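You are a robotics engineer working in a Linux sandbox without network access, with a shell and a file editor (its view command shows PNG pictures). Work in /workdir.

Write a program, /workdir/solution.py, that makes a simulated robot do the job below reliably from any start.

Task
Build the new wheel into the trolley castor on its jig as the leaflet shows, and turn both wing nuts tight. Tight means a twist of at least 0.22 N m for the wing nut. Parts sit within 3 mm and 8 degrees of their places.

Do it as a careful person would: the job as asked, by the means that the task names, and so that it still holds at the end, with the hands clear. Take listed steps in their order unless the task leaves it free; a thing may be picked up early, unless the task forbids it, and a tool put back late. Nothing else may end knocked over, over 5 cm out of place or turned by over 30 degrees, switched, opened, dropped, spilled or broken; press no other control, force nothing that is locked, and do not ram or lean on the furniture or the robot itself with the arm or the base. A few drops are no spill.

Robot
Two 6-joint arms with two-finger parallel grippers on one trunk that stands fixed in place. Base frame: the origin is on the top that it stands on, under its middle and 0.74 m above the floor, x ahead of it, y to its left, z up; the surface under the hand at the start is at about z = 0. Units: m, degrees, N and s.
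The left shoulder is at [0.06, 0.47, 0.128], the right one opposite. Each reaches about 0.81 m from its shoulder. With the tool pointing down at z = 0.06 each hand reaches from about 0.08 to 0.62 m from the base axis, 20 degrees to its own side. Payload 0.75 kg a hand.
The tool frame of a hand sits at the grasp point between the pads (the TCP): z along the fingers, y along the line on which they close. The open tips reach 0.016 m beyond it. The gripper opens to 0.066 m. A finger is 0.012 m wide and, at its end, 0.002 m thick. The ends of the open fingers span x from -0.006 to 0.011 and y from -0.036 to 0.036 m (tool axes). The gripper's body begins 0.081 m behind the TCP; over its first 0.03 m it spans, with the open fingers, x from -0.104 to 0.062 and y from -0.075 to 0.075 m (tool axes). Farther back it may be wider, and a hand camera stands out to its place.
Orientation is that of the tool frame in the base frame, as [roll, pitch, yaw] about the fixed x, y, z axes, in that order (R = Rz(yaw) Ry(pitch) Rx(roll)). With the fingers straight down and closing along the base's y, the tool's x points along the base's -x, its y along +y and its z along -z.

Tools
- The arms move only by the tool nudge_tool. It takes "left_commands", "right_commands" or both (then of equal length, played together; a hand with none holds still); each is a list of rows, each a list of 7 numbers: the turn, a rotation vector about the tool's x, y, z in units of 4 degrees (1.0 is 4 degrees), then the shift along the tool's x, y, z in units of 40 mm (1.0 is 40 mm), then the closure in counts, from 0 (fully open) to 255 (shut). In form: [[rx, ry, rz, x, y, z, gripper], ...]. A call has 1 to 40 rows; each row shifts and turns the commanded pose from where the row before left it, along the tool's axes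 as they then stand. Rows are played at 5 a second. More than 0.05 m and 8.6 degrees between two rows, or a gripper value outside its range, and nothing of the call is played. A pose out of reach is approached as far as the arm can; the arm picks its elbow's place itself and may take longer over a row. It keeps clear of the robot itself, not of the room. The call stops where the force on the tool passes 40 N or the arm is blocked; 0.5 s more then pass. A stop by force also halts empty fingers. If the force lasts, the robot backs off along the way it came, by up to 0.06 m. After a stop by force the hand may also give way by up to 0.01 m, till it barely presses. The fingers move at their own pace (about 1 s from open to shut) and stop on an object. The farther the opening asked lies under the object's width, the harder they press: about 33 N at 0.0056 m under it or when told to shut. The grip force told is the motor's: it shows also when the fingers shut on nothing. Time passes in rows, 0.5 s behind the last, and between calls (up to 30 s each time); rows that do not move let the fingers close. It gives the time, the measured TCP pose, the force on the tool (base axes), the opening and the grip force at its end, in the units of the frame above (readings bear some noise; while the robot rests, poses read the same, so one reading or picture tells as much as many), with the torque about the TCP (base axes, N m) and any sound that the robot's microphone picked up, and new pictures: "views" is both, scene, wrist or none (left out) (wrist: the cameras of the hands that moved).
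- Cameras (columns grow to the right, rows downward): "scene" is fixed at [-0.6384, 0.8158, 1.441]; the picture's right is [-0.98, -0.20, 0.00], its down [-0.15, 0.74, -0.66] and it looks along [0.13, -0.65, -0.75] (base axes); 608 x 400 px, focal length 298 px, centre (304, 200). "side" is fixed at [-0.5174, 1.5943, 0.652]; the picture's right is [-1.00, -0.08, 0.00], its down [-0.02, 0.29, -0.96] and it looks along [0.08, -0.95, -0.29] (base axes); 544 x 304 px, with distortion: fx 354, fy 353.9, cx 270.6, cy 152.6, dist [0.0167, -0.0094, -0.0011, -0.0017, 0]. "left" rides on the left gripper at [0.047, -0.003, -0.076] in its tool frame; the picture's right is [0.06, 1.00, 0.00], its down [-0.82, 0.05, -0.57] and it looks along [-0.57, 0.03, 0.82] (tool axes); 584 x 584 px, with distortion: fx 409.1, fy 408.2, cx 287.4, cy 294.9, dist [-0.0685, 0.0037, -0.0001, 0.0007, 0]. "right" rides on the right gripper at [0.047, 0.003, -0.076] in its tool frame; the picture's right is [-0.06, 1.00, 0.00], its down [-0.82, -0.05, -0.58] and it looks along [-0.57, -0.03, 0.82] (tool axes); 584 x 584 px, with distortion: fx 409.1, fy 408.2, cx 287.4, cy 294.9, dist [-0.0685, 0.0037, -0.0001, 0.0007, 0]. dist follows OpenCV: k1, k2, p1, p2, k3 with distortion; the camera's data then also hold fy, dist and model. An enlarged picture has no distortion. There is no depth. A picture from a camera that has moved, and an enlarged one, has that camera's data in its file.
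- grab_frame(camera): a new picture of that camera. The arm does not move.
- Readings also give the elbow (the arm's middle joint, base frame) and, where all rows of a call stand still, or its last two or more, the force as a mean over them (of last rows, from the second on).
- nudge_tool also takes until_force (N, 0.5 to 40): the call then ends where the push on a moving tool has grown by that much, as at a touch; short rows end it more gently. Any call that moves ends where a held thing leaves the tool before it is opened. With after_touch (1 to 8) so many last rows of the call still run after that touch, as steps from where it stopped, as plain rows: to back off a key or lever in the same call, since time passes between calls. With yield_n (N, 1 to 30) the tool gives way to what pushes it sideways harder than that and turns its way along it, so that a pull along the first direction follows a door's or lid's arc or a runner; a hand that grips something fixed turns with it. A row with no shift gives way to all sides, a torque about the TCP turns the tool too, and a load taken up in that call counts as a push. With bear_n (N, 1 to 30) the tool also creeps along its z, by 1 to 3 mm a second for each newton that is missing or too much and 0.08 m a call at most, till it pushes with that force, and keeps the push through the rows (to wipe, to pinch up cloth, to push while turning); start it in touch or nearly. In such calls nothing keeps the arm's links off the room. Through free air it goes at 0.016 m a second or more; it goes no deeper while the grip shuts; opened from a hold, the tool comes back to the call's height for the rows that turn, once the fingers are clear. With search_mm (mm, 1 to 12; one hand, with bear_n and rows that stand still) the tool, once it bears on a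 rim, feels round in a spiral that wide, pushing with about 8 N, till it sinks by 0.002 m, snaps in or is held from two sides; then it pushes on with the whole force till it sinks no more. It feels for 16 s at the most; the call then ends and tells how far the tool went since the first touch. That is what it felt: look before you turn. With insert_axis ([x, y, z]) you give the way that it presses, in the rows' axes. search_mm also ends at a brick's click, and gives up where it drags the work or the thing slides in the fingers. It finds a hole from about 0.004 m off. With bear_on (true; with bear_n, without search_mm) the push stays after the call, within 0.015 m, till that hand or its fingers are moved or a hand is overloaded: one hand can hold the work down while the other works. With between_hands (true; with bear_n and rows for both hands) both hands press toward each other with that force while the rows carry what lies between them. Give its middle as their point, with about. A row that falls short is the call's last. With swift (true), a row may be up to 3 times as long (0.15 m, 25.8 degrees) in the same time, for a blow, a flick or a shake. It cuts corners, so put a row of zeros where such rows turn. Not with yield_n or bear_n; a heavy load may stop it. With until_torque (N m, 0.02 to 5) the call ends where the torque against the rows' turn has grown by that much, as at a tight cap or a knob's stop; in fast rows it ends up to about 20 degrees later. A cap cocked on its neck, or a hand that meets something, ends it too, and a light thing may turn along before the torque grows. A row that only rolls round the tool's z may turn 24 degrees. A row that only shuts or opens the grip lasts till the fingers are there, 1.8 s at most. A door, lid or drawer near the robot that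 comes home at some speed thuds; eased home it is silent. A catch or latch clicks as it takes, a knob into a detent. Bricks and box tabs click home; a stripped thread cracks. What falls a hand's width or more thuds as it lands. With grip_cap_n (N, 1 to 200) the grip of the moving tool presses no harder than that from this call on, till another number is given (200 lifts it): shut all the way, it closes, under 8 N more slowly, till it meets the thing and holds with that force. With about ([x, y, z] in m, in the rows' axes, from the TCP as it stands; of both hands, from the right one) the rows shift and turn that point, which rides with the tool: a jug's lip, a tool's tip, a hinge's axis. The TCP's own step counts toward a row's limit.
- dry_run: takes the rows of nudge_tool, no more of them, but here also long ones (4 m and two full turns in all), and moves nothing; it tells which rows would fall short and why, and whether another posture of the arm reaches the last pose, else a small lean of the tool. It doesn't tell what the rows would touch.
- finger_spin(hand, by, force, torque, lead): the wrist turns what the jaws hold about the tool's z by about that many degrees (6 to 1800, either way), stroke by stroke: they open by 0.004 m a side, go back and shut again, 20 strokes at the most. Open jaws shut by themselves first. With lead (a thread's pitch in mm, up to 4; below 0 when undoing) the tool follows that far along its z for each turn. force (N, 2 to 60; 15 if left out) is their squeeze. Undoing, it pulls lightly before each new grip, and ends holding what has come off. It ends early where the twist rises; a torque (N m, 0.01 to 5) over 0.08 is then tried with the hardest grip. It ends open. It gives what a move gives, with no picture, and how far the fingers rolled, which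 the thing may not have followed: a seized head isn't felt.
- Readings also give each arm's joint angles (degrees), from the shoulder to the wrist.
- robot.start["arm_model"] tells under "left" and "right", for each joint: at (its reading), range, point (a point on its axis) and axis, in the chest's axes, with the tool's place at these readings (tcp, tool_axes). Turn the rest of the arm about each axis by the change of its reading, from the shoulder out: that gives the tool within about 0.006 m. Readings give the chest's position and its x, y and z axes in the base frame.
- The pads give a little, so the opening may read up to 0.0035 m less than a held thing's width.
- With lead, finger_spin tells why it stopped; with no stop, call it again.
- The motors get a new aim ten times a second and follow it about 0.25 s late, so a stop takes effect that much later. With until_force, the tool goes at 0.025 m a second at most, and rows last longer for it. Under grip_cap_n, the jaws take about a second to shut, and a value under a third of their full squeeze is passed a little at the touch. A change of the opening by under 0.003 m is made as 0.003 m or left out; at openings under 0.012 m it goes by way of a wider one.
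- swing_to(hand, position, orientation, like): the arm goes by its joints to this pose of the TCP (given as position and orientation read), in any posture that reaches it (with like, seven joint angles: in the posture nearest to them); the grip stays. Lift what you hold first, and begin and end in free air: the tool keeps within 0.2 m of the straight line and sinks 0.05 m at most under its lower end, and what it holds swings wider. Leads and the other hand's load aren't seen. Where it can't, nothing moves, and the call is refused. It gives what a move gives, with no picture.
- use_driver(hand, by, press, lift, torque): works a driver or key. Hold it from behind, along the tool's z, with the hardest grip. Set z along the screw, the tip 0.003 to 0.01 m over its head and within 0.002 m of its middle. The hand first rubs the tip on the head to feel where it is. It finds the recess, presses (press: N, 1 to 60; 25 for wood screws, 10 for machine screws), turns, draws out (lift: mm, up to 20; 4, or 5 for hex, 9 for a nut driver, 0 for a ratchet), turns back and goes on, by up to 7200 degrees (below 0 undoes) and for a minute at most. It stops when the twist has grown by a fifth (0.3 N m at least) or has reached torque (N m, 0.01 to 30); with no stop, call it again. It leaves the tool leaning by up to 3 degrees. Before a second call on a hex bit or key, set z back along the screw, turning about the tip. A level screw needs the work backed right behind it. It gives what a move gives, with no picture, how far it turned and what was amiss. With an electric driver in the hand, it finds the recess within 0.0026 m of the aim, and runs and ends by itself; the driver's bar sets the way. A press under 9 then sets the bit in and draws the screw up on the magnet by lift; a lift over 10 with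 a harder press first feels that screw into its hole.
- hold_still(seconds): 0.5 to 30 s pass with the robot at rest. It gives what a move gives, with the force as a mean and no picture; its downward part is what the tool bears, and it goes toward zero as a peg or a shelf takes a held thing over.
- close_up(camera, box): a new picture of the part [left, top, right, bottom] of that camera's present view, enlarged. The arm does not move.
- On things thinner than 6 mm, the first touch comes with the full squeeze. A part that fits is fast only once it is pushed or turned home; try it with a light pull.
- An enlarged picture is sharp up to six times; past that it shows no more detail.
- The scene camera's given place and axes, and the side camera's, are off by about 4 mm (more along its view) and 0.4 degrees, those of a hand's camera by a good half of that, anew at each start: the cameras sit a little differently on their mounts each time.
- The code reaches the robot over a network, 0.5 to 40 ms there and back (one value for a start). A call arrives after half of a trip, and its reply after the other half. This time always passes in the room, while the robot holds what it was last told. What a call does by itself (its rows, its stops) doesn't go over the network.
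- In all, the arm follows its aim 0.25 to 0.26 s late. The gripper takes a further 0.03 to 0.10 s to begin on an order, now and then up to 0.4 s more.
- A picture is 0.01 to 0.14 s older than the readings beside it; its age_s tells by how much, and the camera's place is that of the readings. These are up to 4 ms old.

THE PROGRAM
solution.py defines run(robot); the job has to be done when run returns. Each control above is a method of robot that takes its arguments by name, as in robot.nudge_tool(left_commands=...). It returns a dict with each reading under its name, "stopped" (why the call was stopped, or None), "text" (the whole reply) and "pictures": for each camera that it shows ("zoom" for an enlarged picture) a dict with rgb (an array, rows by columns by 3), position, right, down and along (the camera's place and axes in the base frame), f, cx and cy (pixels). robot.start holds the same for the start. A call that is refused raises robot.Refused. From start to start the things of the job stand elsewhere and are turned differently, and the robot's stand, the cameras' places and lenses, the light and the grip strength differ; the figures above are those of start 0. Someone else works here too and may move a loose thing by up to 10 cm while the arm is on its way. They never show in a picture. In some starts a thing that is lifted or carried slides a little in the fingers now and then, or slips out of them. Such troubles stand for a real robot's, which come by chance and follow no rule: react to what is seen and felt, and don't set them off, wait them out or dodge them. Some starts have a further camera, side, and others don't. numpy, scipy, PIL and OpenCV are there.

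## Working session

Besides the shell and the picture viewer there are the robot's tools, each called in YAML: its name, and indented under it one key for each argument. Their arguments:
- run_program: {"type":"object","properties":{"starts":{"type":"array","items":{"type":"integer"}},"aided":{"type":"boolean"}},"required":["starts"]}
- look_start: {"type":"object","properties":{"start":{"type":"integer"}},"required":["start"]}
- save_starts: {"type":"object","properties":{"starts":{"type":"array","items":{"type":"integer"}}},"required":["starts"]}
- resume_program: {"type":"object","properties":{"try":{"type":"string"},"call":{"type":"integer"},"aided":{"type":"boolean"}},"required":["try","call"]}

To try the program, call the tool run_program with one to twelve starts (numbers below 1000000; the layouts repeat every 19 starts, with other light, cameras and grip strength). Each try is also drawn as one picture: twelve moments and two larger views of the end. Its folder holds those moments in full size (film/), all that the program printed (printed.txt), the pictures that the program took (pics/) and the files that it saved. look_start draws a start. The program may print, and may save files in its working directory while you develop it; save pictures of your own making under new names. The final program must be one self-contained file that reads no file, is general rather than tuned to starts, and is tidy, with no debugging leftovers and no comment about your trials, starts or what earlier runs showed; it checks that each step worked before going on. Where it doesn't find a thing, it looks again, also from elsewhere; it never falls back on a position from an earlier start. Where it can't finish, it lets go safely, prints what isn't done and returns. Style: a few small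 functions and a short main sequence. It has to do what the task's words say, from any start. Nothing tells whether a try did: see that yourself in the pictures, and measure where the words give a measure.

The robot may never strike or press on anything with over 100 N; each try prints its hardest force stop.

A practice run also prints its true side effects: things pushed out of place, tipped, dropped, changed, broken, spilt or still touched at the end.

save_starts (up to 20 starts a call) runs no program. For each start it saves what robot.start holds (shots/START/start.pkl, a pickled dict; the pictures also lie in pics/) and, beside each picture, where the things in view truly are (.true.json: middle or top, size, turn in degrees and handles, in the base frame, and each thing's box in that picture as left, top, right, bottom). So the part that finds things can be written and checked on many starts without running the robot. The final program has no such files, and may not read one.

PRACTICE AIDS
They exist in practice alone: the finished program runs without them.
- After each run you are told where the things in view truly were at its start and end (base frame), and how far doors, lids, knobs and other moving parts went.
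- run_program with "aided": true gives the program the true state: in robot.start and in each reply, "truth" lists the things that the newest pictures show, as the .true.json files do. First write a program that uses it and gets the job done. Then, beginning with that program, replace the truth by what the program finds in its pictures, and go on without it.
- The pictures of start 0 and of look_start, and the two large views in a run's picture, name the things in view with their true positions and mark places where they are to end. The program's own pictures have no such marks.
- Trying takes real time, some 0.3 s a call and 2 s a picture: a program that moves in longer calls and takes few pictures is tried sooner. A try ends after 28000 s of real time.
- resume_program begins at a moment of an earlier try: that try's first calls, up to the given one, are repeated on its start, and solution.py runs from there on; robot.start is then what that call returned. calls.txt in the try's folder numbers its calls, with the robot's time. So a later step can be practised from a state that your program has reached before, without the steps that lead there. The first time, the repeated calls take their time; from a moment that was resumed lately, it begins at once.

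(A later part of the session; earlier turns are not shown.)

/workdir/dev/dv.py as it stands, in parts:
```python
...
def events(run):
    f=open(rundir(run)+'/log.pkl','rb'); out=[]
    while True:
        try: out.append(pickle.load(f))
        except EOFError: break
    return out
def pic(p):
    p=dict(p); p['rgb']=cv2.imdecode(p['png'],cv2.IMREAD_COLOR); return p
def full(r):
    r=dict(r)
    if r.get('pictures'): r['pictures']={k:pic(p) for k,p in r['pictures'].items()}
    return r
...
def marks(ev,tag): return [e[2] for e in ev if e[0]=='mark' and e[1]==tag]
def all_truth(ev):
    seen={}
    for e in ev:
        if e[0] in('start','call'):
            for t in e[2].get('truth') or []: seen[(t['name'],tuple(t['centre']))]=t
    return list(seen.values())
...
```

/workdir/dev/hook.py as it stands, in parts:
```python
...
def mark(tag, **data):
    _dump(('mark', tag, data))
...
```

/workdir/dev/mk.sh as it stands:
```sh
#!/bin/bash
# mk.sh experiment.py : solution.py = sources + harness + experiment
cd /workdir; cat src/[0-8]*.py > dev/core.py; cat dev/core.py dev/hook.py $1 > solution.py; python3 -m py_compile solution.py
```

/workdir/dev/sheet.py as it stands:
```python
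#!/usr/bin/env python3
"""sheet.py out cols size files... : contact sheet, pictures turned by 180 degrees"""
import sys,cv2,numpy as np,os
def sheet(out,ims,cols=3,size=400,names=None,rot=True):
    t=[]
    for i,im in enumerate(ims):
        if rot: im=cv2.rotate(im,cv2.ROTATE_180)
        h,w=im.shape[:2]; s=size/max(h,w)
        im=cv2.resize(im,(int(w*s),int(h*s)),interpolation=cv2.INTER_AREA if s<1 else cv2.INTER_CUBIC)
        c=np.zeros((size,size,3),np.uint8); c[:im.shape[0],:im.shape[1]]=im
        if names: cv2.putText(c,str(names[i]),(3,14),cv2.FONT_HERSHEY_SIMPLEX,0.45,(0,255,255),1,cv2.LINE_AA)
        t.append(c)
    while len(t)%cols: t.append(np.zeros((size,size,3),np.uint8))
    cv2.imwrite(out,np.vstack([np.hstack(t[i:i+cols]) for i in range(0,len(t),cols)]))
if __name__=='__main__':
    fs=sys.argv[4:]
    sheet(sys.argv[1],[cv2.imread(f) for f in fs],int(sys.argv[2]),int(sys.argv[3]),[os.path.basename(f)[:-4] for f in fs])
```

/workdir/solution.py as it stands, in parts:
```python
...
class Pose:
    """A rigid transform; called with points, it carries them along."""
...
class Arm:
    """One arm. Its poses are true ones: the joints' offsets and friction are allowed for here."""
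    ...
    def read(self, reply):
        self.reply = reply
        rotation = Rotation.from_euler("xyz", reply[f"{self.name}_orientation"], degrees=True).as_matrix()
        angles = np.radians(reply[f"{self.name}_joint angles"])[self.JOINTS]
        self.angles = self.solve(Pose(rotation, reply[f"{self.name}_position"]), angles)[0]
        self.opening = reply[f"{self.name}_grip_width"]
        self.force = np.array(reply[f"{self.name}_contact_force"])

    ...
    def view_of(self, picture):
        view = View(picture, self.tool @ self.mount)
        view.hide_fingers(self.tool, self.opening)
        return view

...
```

run_program:
  starts: [0,1,2,3,4,5,6,7,8,9]
  aided: true

```text
start 0: the program ran to its end; ended at 168 s after 90 calls; force stops 0; side effects: none; picture: runs/009_start0/film.png
truly, at the start (base frame, m): castor fork middle [0.273, 0.055, 0.041], turned 137.0 degrees; thread guard middle [0.235, 0.331, 0.019], turned 88.0 degrees; thread guard middle [0.233, 0.241, 0.019], turned 88.0 degrees; ball bearing middle [0.326, 0.348, 0.02], turned 88.0 degrees; ball bearing middle [0.322, 0.218, 0.02], turned 88.0 degrees; brass spacer middle [0.383, 0.388, 0.007], turned -61.0 degrees; new trolley wheel middle [0.321, -0.183, 0.027], turned 91.0 degrees; fork side plate middle [0.318, -0.303, 0.026], turned 1.0 degrees; hub parts board middle [0.279, 0.285, 0.01], turned -92.0 degrees; castor leaflet middle [0.513, 0.035, 0.133], turned -88.0 degrees; wheel board middle [0.292, -0.239, 0.01], turned -89.0 degrees
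truly, at the end (base frame, m): castor fork middle [0.273, 0.055, 0.041], turned 137.0 degrees; thread guard middle [0.235, 0.331, 0.019], turned 88.0 degrees; thread guard middle [0.233, 0.241, 0.019], turned 88.0 degrees; ball bearing middle [0.322, 0.218, 0.02], turned 88.0 degrees; brass spacer middle [0.383, 0.388, 0.007], turned -61.0 degrees; new trolley wheel middle [0.321, -0.183, 0.027], turned 91.0 degrees; fork side plate middle [0.318, -0.303, 0.026], turned 1.0 degrees; flat washer middle [0.23, -0.145, 0.017], turned 91.0 degrees; flat washer middle [0.231, -0.2, 0.017], turned 91.0 degrees; wing nut middle [0.159, -0.205, 0.01], turned -60.0 degrees; wing nut middle [0.148, -0.314, 0.01], turned 101.0 degrees; hub parts board middle [0.279, 0.285, 0.01], turned -92.0 degrees; wheel board middle [0.292, -0.239, 0.01], turned -89.0 degrees; small bathroom cleaner bottle middle [0.269, 0.476, -0.229], turned -179.0 degrees; small bathroom cleaner bottle middle [0.35, 0.477, -0.229], turned 1.0 degrees
jig [274.5  57.1   0. ] 137.7 [array([-1.3, -0.1,  0.4,  1.3,  0.7,  0.1]), array([ 2.2,  0.1, -0.1, -3.7, -2.8, -1.6])]

start 1: the program ran to its end; ended at 167 s after 94 calls; force stops 0; side effects: none; picture: runs/009_start1/film.png
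truly, at the start (base frame, m): castor fork middle [0.253, -0.038, 0.041], turned -153.0 degrees; thread guard middle [0.229, 0.251, 0.019], turned 92.0 degrees; thread guard middle [0.233, 0.161, 0.019], turned 92.0 degrees; ball bearing middle [0.324, 0.145, 0.02], turned 92.0 degrees; new trolley wheel middle [0.301, -0.245, 0.027], turned 89.0 degrees; fork side plate middle [0.295, -0.365, 0.026], turned -1.0 degrees; castor leaflet middle [0.502, -0.028, 0.133], turned -91.0 degrees; hub parts board middle [0.276, 0.208, 0.01], turned -88.0 degrees; wheel board middle [0.271, -0.3, 0.01], turned -91.0 degrees
truly, at the end (base frame, m): castor fork middle [0.253, -0.038, 0.041], turned -153.0 degrees; thread guard middle [0.229, 0.251, 0.019], turned 92.0 degrees; thread guard middle [0.233, 0.161, 0.019], turned 92.0 degrees; ball bearing middle [0.324, 0.145, 0.02], turned 92.0 degrees; brass spacer middle [0.284, 0.27, 0.014], turned 70.0 degrees; new trolley wheel middle [0.301, -0.245, 0.027], turned 89.0 degrees; fork side plate middle [0.295, -0.365, 0.026], turned -1.0 degrees; flat washer middle [0.212, -0.204, 0.017], turned 89.0 degrees; flat washer middle [0.211, -0.259, 0.017], turned 89.0 degrees; wing nut middle [0.139, -0.308, 0.01], turned -114.0 degrees; wing nut middle [0.199, -0.279, 0.018], turned -64.0 degrees; wheel board middle [0.271, -0.3, 0.01], turned -91.0 degrees; hub parts board middle [0.276, 0.208, 0.01], turned -88.0 degrees
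jig [257.3 -39.2   0. ] -152.6 [array([-1.2,  0.2, -0.5,  3.1, -0.4,  1.9]), array([ 1.3,  0.7, -0.8, -3.4, -1.3,  0.6])]

start 2: the program ran to its end; ended at 162 s after 90 calls; force stops 0; side effects: none; picture: runs/009_start2/film.png
truly, at the start (base frame, m): castor fork middle [0.21, 0.028, 0.041], turned 77.0 degrees; thread guard middle [0.178, 0.308, 0.019], turned 96.0 degrees; thread guard middle [0.188, 0.219, 0.019], turned 96.0 degrees; ball bearing middle [0.266, 0.338, 0.02], turned 96.0 degrees; ball bearing middle [0.279, 0.208, 0.02], turned 96.0 degrees; brass spacer middle [0.245, 0.384, 0.007], turned -179.0 degrees; new trolley wheel middle [0.31, -0.191, 0.027], turned 96.0 degrees; fork side plate middle [0.318, -0.311, 0.026], turned 6.0 degrees; wing nut middle [0.153, -0.356, 0.01], turned 120.0 degrees; wheel board middle [0.286, -0.248, 0.01], turned -84.0 degrees; castor leaflet middle [0.486, 0.029, 0.133], turned -86.0 degrees; hub parts board middle [0.228, 0.268, 0.01], turned -84.0 degrees
truly, at the end (base frame, m): castor fork middle [0.21, 0.028, 0.041], turned 77.0 degrees; thread guard middle [0.178, 0.308, 0.019], turned 96.0 degrees; thread guard middle [0.188, 0.219, 0.019], turned 96.0 degrees; ball bearing middle [0.266, 0.338, 0.02], turned 96.0 degrees; ball bearing middle [0.279, 0.208, 0.02], turned 96.0 degrees; brass spacer middle [0.245, 0.384, 0.007], turned -179.0 degrees; new trolley wheel middle [0.31, -0.191, 0.027], turned 96.0 degrees; fork side plate middle [0.318, -0.311, 0.026], turned 6.0 degrees; flat washer middle [0.217, -0.16, 0.017], turned 96.0 degrees; flat washer middle [0.222, -0.215, 0.017], turned 96.0 degrees; wing nut middle [0.135, -0.304, 0.01], turned 35.0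 degrees; wing nut middle [0.153, -0.356, 0.01], turned 120.0 degrees; hub parts board middle [0.228, 0.268, 0.01], turned -84.0 degrees; wheel board middle [0.286, -0.248, 0.01], turned -84.0 degrees
jig [214.6  26.5   0. ] 76.7 [array([-0.6, -0. , -0.1,  2.3, -1.3,  2.3]), array([ 0.7, -0.1,  0.4, -2.5, -1.3,  0.4])]

start 3: the program ran to its end; ended at 166 s after 90 calls; force stops 0; side effects: none; picture: runs/009_start3/film.png
truly, at the start (base frame, m): castor fork middle [0.275, 0.05, 0.041], turned 40.0 degrees; thread guard middle [0.239, 0.342, 0.019], turned 100.0 degrees; thread guard middle [0.255, 0.254, 0.019], turned 100.0 degrees; ball bearing middle [0.324, 0.378, 0.02], turned 100.0 degrees; ball bearing middle [0.347, 0.25, 0.02], turned 100.0 degrees; brass spacer middle [0.366, 0.366, 0.014], turned -78.0 degrees; new trolley wheel middle [0.305, -0.162, 0.027], turned 89.0 degrees; fork side plate middle [0.298, -0.282, 0.026], turned -1.0 degrees; wheel board middle [0.274, -0.217, 0.01], turned -91.0 degrees; castor leaflet middle [0.504, 0.054, 0.133], turned -91.0 degrees; hub parts board middle [0.291, 0.306, 0.01], turned -80.0 degrees
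truly, at the end (base frame, m): castor fork middle [0.275, 0.05, 0.041], turned 40.0 degrees; thread guard middle [0.239, 0.342, 0.019], turned 100.0 degrees; thread guard middle [0.255, 0.254, 0.019], turned 100.0 degrees; ball bearing middle [0.324, 0.378, 0.02], turned 100.0 degrees; new trolley wheel middle [0.305, -0.162, 0.027], turned 89.0 degrees; fork side plate middle [0.298, -0.282, 0.026], turned -1.0 degrees; flat washer middle [0.216, -0.121, 0.017], turned 89.0 degrees; flat washer middle [0.215, -0.176, 0.017], turned 89.0 degrees; wing nut middle [0.132, -0.334, 0.01], turned -174.0 degrees; wing nut middle [0.168, -0.295, 0.011], turned 176.0 degrees; hub parts board middle [0.291, 0.306, 0.01], turned -80.0 degrees; wheel board middle [0.274, -0.217, 0.01], turned -91.0 degrees
jig [276.2  47.    0. ] 39.6 [array([-0.5, -0.4,  0.3,  3.1, -1.9,  1.8]), array([-0.1,  0.2,  0.2, -2.1,  1.5, -2. ])]

start 4: the program ran to its end; ended at 160 s after 90 calls; force stops 0; side effects: none; picture: runs/009_start4/film.png
truly, at the start (base frame, m): castor fork middle [0.241, 0.092, 0.041], turned -150.0 degrees; thread guard middle [0.211, 0.37, 0.019], turned 91.0 degrees; thread guard middle [0.214, 0.28, 0.019], turned 91.0 degrees; ball bearing middle [0.301, 0.392, 0.02], turned 91.0 degrees; ball bearing middle [0.304, 0.262, 0.02], turned 91.0 degrees; brass spacer middle [0.276, 0.315, 0.014], turned 69.0 degrees; new trolley wheel middle [0.303, -0.138, 0.027], turned 91.0 degrees; fork side plate middle [0.301, -0.258, 0.026], turned 1.0 degrees; flat washer middle [0.212, -0.1, 0.017], turned 91.0 degrees; flat washer middle [0.214, -0.155, 0.017], turned 91.0 degrees; wing nut middle [0.159, -0.118, 0.01], turned 7.0 degrees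; wing nut middle [0.161, -0.195, 0.01], turned 9.0 degrees; castor leaflet middle [0.491, 0.173, 0.133], turned -86.0 degrees; hub parts board middle [0.257, 0.326, 0.01], turned -89.0 degrees; wheel board middle [0.275, -0.193, 0.01], turned -89.0 degrees
truly, at the end (base frame, m): castor fork middle [0.241, 0.092, 0.041], turned -150.0 degrees; thread guard middle [0.211, 0.37, 0.019], turned 91.0 degrees; thread guard middle [0.214, 0.28, 0.019], turned 91.0 degrees; ball bearing middle [0.301, 0.392, 0.02], turned 91.0 degrees; ball bearing middle [0.304, 0.262, 0.02], turned 91.0 degrees; brass spacer middle [0.276, 0.315, 0.014], turned 69.0 degrees; new trolley wheel middle [0.303, -0.138, 0.027], turned 91.0 degrees; fork side plate middle [0.301, -0.258, 0.026], turned 1.0 degrees; flat washer middle [0.212, -0.1, 0.017], turned 91.0 degrees; flat washer middle [0.214, -0.155, 0.017], turned 91.0 degrees; wing nut middle [0.159, -0.118, 0.01], turned 7.0 degrees; wing nut middle [0.161, -0.195, 0.01], turned 9.0 degrees; hub parts board middle [0.257, 0.326, 0.01], turned -89.0 degrees; wheel board middle [0.275, -0.193, 0.01], turned -89.0 degrees; castor leaflet middle [0.491, 0.173, 0.133], turned -86.0 degrees
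jig [243.9  90.7   0. ] -149.9 [array([ 1.7,  0.7, -0.9, -3.9, -1.1, -1.9]), array([-0.7,  0.1, -0.1,  0.4,  0.7, -0.9])]

start 5: the program ran to its end; ended at 167 s after 94 calls; force stops 0; side effects: none; picture: runs/009_start5/film.png
truly, at the start (base frame, m): castor fork middle [0.209, 0.03, 0.041], turned -138.0 degrees; thread guard middle [0.163, 0.288, 0.019], turned 95.0 degrees; thread guard middle [0.171, 0.198, 0.019], turned 95.0 degrees; ball bearing middle [0.262, 0.186, 0.02], turned 95.0 degrees; brass spacer middle [0.299, 0.178, 0.014], turned -91.0 degrees; new trolley wheel middle [0.287, -0.213, 0.027], turned 95.0 degrees; fork side plate middle [0.293, -0.333, 0.026], turned 5.0 degrees; castor leaflet middle [0.456, 0.047, 0.133], turned -89.0 degrees; wheel board middle [0.262, -0.271, 0.01], turned -85.0 degrees; hub parts board middle [0.212, 0.247, 0.01], turned -85.0 degrees
truly, at the end (base frame, m): castor fork middle [0.209, 0.03, 0.041], turned -138.0 degrees; thread guard middle [0.163, 0.288, 0.019], turned 95.0 degrees; thread guard middle [0.171, 0.198, 0.019], turned 95.0 degrees; ball bearing middle [0.251, 0.316, 0.02], turned 95.0 degrees; ball bearing middle [0.262, 0.186, 0.02], turned 95.0 degrees; brass spacer middle [0.299, 0.178, 0.014], turned -91.0 degrees; new trolley wheel middle [0.287, -0.213, 0.027], turned 95.0 degrees; fork side plate middle [0.293, -0.333, 0.026], turned 5.0 degrees; flat washer middle [0.194, -0.181, 0.017], turned 95.0 degrees; flat washer middle [0.199, -0.236, 0.017], turned 95.0 degrees; wing nut middle [0.134, -0.226, 0.01], turned -164.0 degrees; wing nut middle [0.18, -0.36, 0.018], turned -87.0 degrees; wheel board middle [0.262, -0.271, 0.01], turned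 -85.0 degrees; hub parts board middle [0.212, 0.247, 0.01], turned -85.0 degrees; castor leaflet middle [0.456, 0.047, 0.133], turned -89.0 degrees
jig [209.3  28.8   0. ] -137.7 [array([ 0.2,  0. ,  0.3,  0.2, -0.9, -3. ]), array([ 1.1,  0.4, -0.4, -3. , -0.1, -2.2])]

start 6: the program ran to its end; ended at 144 s after 84 calls; force stops 0; side effects: none; picture: runs/009_start6/film.png
truly, at the start (base frame, m): castor fork middle [0.224, 0.156, 0.041], turned -175.0 degrees; thread guard middle [0.217, 0.362, 0.019], turned 94.0 degrees; thread guard middle [0.223, 0.272, 0.019], turned 94.0 degrees; ball bearing middle [0.305, 0.388, 0.02], turned 94.0 degrees; ball bearing middle [0.314, 0.259, 0.02], turned 94.0 degrees; brass spacer middle [0.35, 0.43, 0.007], turned -27.0 degrees; new trolley wheel middle [0.31, -0.177, 0.025], turned -5.0 degrees; fork side plate middle [0.335, -0.261, 0.026], turned 4.0 degrees; flat washer middle [0.239, -0.107, 0.017], turned 94.0 degrees; flat washer middle [0.243, -0.162, 0.017], turned 94.0 degrees; wing nut middle [0.198, -0.352, 0.01], turned 40.0 degrees; wing nut middle [0.17, -0.201, 0.01], turned -60.0 degrees; hub parts board middle [0.265, 0.32, 0.01], turned -86.0 degrees; castor leaflet middle [0.504, 0.015, 0.133], turned -83.0 degrees; wheel board middle [0.305, -0.198, 0.01], turned -86.0 degrees
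truly, at the end (base frame, m): castor fork middle [0.224, 0.156, 0.041], turned -175.0 degrees; thread guard middle [0.217, 0.362, 0.019], turned 94.0 degrees; thread guard middle [0.223, 0.272, 0.019], turned 94.0 degrees; ball bearing middle [0.305, 0.388, 0.02], turned 94.0 degrees; ball bearing middle [0.314, 0.259, 0.02], turned 94.0 degrees; brass spacer middle [0.35, 0.43, 0.007], turned -27.0 degrees; new trolley wheel middle [0.31, -0.177, 0.025], turned -5.0 degrees; fork side plate middle [0.335, -0.261, 0.026], turned 4.0 degrees; flat washer middle [0.239, -0.107, 0.017], turned 94.0 degrees; flat washer middle [0.243, -0.162, 0.017], turned 94.0 degrees; wing nut middle [0.198, -0.352, 0.01], turned 40.0 degrees; wing nut middle [0.17, -0.201, 0.01], turned -60.0 degrees; hub parts board middle [0.265, 0.32, 0.01], turned -86.0 degrees; wheel board middle [0.305, -0.198, 0.01], turned -86.0 degrees
jig [226.2 154.8   0. ] -174.8 [array([-0.6, -0.1,  0. ,  2. , -0.7,  0.8]), array([-2.1, -0.7,  0.7,  3.7,  1.9,  0.2])]

start 7: the program ran to its end; ended at 165 s after 90 calls; force stops 0; side effects: none; picture: runs/009_start7/film.png
truly, at the start (base frame, m): castor fork middle [0.283, -0.022, 0.041], turned -5.0 degrees; thread guard middle [0.255, 0.337, 0.019], turned 87.0 degrees; thread guard middle [0.251, 0.247, 0.019], turned 87.0 degrees; ball bearing middle [0.346, 0.352, 0.02], turned 87.0 degrees; ball bearing middle [0.34, 0.222, 0.02], turned 87.0 degrees; brass spacer middle [0.378, 0.333, 0.014], turned -27.0 degrees; new trolley wheel middle [0.311, -0.177, 0.027], turned 87.0 degrees; fork side plate middle [0.3, -0.296, 0.026], turned -3.0 degrees; flat washer middle [0.223, -0.132, 0.017], turned 87.0 degrees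; flat washer middle [0.22, -0.187, 0.017], turned 87.0 degrees; wing nut middle [0.163, -0.215, 0.01], turned -170.0 degrees; wing nut middle [0.138, -0.335, 0.01], turned -93.0 degrees; wheel board middle [0.278, -0.23, 0.01], turned -93.0 degrees; castor leaflet middle [0.519, 0.055, 0.133], turned -92.0 degrees; hub parts board middle [0.298, 0.289, 0.01], turned -93.0 degrees; shelf divider middle [0.272, 0.182, -0.214], turned -93.0 degrees
truly, at the end (base frame, m): castor fork middle [0.283, -0.022, 0.041], turned -5.0 degrees; thread guard middle [0.255, 0.337, 0.019], turned 87.0 degrees; thread guard middle [0.251, 0.247, 0.019], turned 87.0 degrees; ball bearing middle [0.346, 0.352, 0.02], turned 87.0 degrees; ball bearing middle [0.34, 0.222, 0.02], turned 87.0 degrees; brass spacer middle [0.378, 0.333, 0.014], turned -27.0 degrees; new trolley wheel middle [0.311, -0.177, 0.027], turned 87.0 degrees; fork side plate middle [0.3, -0.296, 0.026], turned -3.0 degrees; flat washer middle [0.223, -0.132, 0.017], turned 87.0 degrees; flat washer middle [0.22, -0.187, 0.017], turned 87.0 degrees; wing nut middle [0.163, -0.215, 0.01], turned -170.0 degrees; wing nut middle [0.138, -0.335, 0.01], turned -93.0 degrees; hub parts board middle [0.298, 0.289, 0.01], turned -93.0 degrees; wheel board middle [0.278, -0.23, 0.01], turned -93.0 degrees; shelf divider middle [0.277, 0.283, -0.214], turned -93.0 degrees; small bathroom cleaner bottle middle [0.301, 0.485, -0.229], turned 177.0 degrees
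jig [283.7 -19.6   0. ] -5.2 [array([ 1. ,  0. ,  0.8, -3.3, -1. ,  1.4]), array([-0.3,  0.1, -0.4,  1.8,  0. ,  1.1])]

start 8: the program ran to its end; ended at 152 s after 90 calls; force stops 0; side effects: none; picture: runs/009_start8/film.png
truly, at the start (base frame, m): castor fork middle [0.227, 0.049, 0.041], turned -23.0 degrees; thread guard middle [0.18, 0.34, 0.019], turned 93.0 degrees; thread guard middle [0.185, 0.25, 0.019], turned 93.0 degrees; ball bearing middle [0.269, 0.365, 0.02], turned 93.0 degrees; ball bearing middle [0.276, 0.235, 0.02], turned 93.0 degrees; brass spacer middle [0.314, 0.26, 0.014], turned 134.0 degrees; new trolley wheel middle [0.29, -0.165, 0.027], turned 93.0 degrees; fork side plate middle [0.292, -0.285, 0.026], turned 3.0 degrees; wheel board middle [0.263, -0.221, 0.01], turned -87.0 degrees; castor leaflet middle [0.476, 0.055, 0.133], turned -86.0 degrees; hub parts board middle [0.228, 0.297, 0.01], turned -87.0 degrees
truly, at the end (base frame, m): castor fork middle [0.227, 0.049, 0.041], turned -23.0 degrees; thread guard middle [0.18, 0.34, 0.019], turned 93.0 degrees; thread guard middle [0.185, 0.25, 0.019], turned 93.0 degrees; ball bearing middle [0.269, 0.365, 0.02], turned 93.0 degrees; ball bearing middle [0.276, 0.235, 0.02], turned 93.0 degrees; brass spacer middle [0.314, 0.26, 0.014], turned 134.0 degrees; new trolley wheel middle [0.29, -0.165, 0.027], turned 93.0 degrees; fork side plate middle [0.292, -0.285, 0.026], turned 3.0 degrees; flat washer middle [0.197, -0.13, 0.017], turned 93.0 degrees; flat washer middle [0.201, -0.185, 0.017], turned 93.0 degrees; wing nut middle [0.117, -0.184, 0.01], turned -173.0 degrees; wing nut middle [0.125, -0.257, 0.01], turned -103.0 degrees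; hub parts board middle [0.228, 0.297, 0.01], turned -87.0 degrees; wheel board middle [0.263, -0.221, 0.01], turned -87.0 degrees; castor leaflet middle [0.476, 0.055, 0.133], turned -86.0 degrees
jig [228.7  47.5   0. ] -22.9 [array([-0.3, -0.3,  0.4,  1.5, -1.1, -0.5]), array([-0.3, -0.4,  0.5,  0.3, -0.2,  1. ])]

start 9: the program ran to its end; ended at 158 s after 90 calls; force stops 0; side effects: none; picture: runs/009_start9/film.png
truly, at the start (base frame, m): castor fork middle [0.228, -0.007, 0.041], turned -86.0 degrees; thread guard middle [0.189, 0.271, 0.019], turned 95.0 degrees; thread guard middle [0.197, 0.182, 0.019], turned 95.0 degrees; ball bearing middle [0.288, 0.17, 0.02], turned 95.0 degrees; brass spacer middle [0.321, 0.23, 0.014], turned -168.0 degrees; new trolley wheel middle [0.309, -0.217, 0.027], turned 94.0 degrees; fork side plate middle [0.312, -0.337, 0.026], turned 4.0 degrees; flat washer middle [0.216, -0.183, 0.017], turned 94.0 degrees; flat washer middle [0.22, -0.238, 0.017], turned 94.0 degrees; castor leaflet middle [0.485, 0.01, 0.133], turned -89.0 degrees; wheel board middle [0.283, -0.274, 0.01], turned -86.0 degrees; hub parts board middle [0.238, 0.23, 0.01], turned -85.0 degrees
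truly, at the end (base frame, m): castor fork middle [0.228, -0.007, 0.041], turned -86.0 degrees; thread guard middle [0.189, 0.271, 0.019], turned 95.0 degrees; thread guard middle [0.197, 0.182, 0.019], turned 95.0 degrees; ball bearing middle [0.277, 0.299, 0.02], turned 95.0 degrees; ball bearing middle [0.288, 0.17, 0.02], turned 95.0 degrees; brass spacer middle [0.321, 0.23, 0.014], turned -168.0 degrees; new trolley wheel middle [0.309, -0.217, 0.027], turned 94.0 degrees; fork side plate middle [0.312, -0.337, 0.026], turned 4.0 degrees; flat washer middle [0.216, -0.183, 0.017], turned 94.0 degrees; flat washer middle [0.22, -0.238, 0.017], turned 94.0 degrees; wing nut middle [0.145, -0.293, 0.01], turned 157.0 degrees; wing nut middle [0.196, -0.267, 0.013], turned 152.0 degrees; wheel board middle [0.283, -0.274, 0.01], turned -86.0 degrees; hub parts board middle [0.238, 0.23, 0.01], turned -85.0 degrees
jig [229.   -6.4   0. ] -86.2 [array([ 1.1,  0.1, -0. , -2.3, -1.3, -0.2]), array([-0.9, -0. , -0. ,  1.7,  0.7, -3. ])]
```

```bash
cd /workdir
cd dev; cat > ds.py <<'E'
from dv import *
def dataset(run):
    ev=events(run); cal=marks(ev,'calib')[0]
    class R: start=full(ev[0][2])
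    arms={h:Arm(R,h) for h in ('left','right')}
    for i,a in enumerate(arms.values()): a.offsets=cal['offsets'][i]; a.mount=Pose(*cal['mounts'][i])
    out=[]; last=None; p=None
    for e in ev:
        if e[0]=='call':
            if e[1][0]=='nudge_tool': last=e[2]
            if e[2].get('pictures'): p=list(e[2]['pictures'].values())[0]
        elif e[0]=='mark' and e[1] in('survey','close'):
            a=arms[e[2]['hand']]; a.read(last); out.append((e[1],a.view_of(pic(p)),e[2]))
    return out,all_truth(ev),Pose(*cal['jig']),arms
E
cat > u8.py <<'E'
from ds import *
ims=[];names=[]
for s in range(10):
    D,T,J,_=dataset(f'9:{s}')
    for k,v,d in D:
        if k=='close' and d['thing']['name'] in sys.argv[1].split(','):
            ims.append(np.clip(v.rgb[...,::-1],0,255).astype(np.uint8)); names.append(f"{s} {d['thing']['tilt']} {d['thing']['foot_top_z']}")
sheet('/workdir/pics/a.png',ims,8,230,names)
E
python3 u8.py "wing nut,brass spacer,flat washer"
```

```text
(no output)
```

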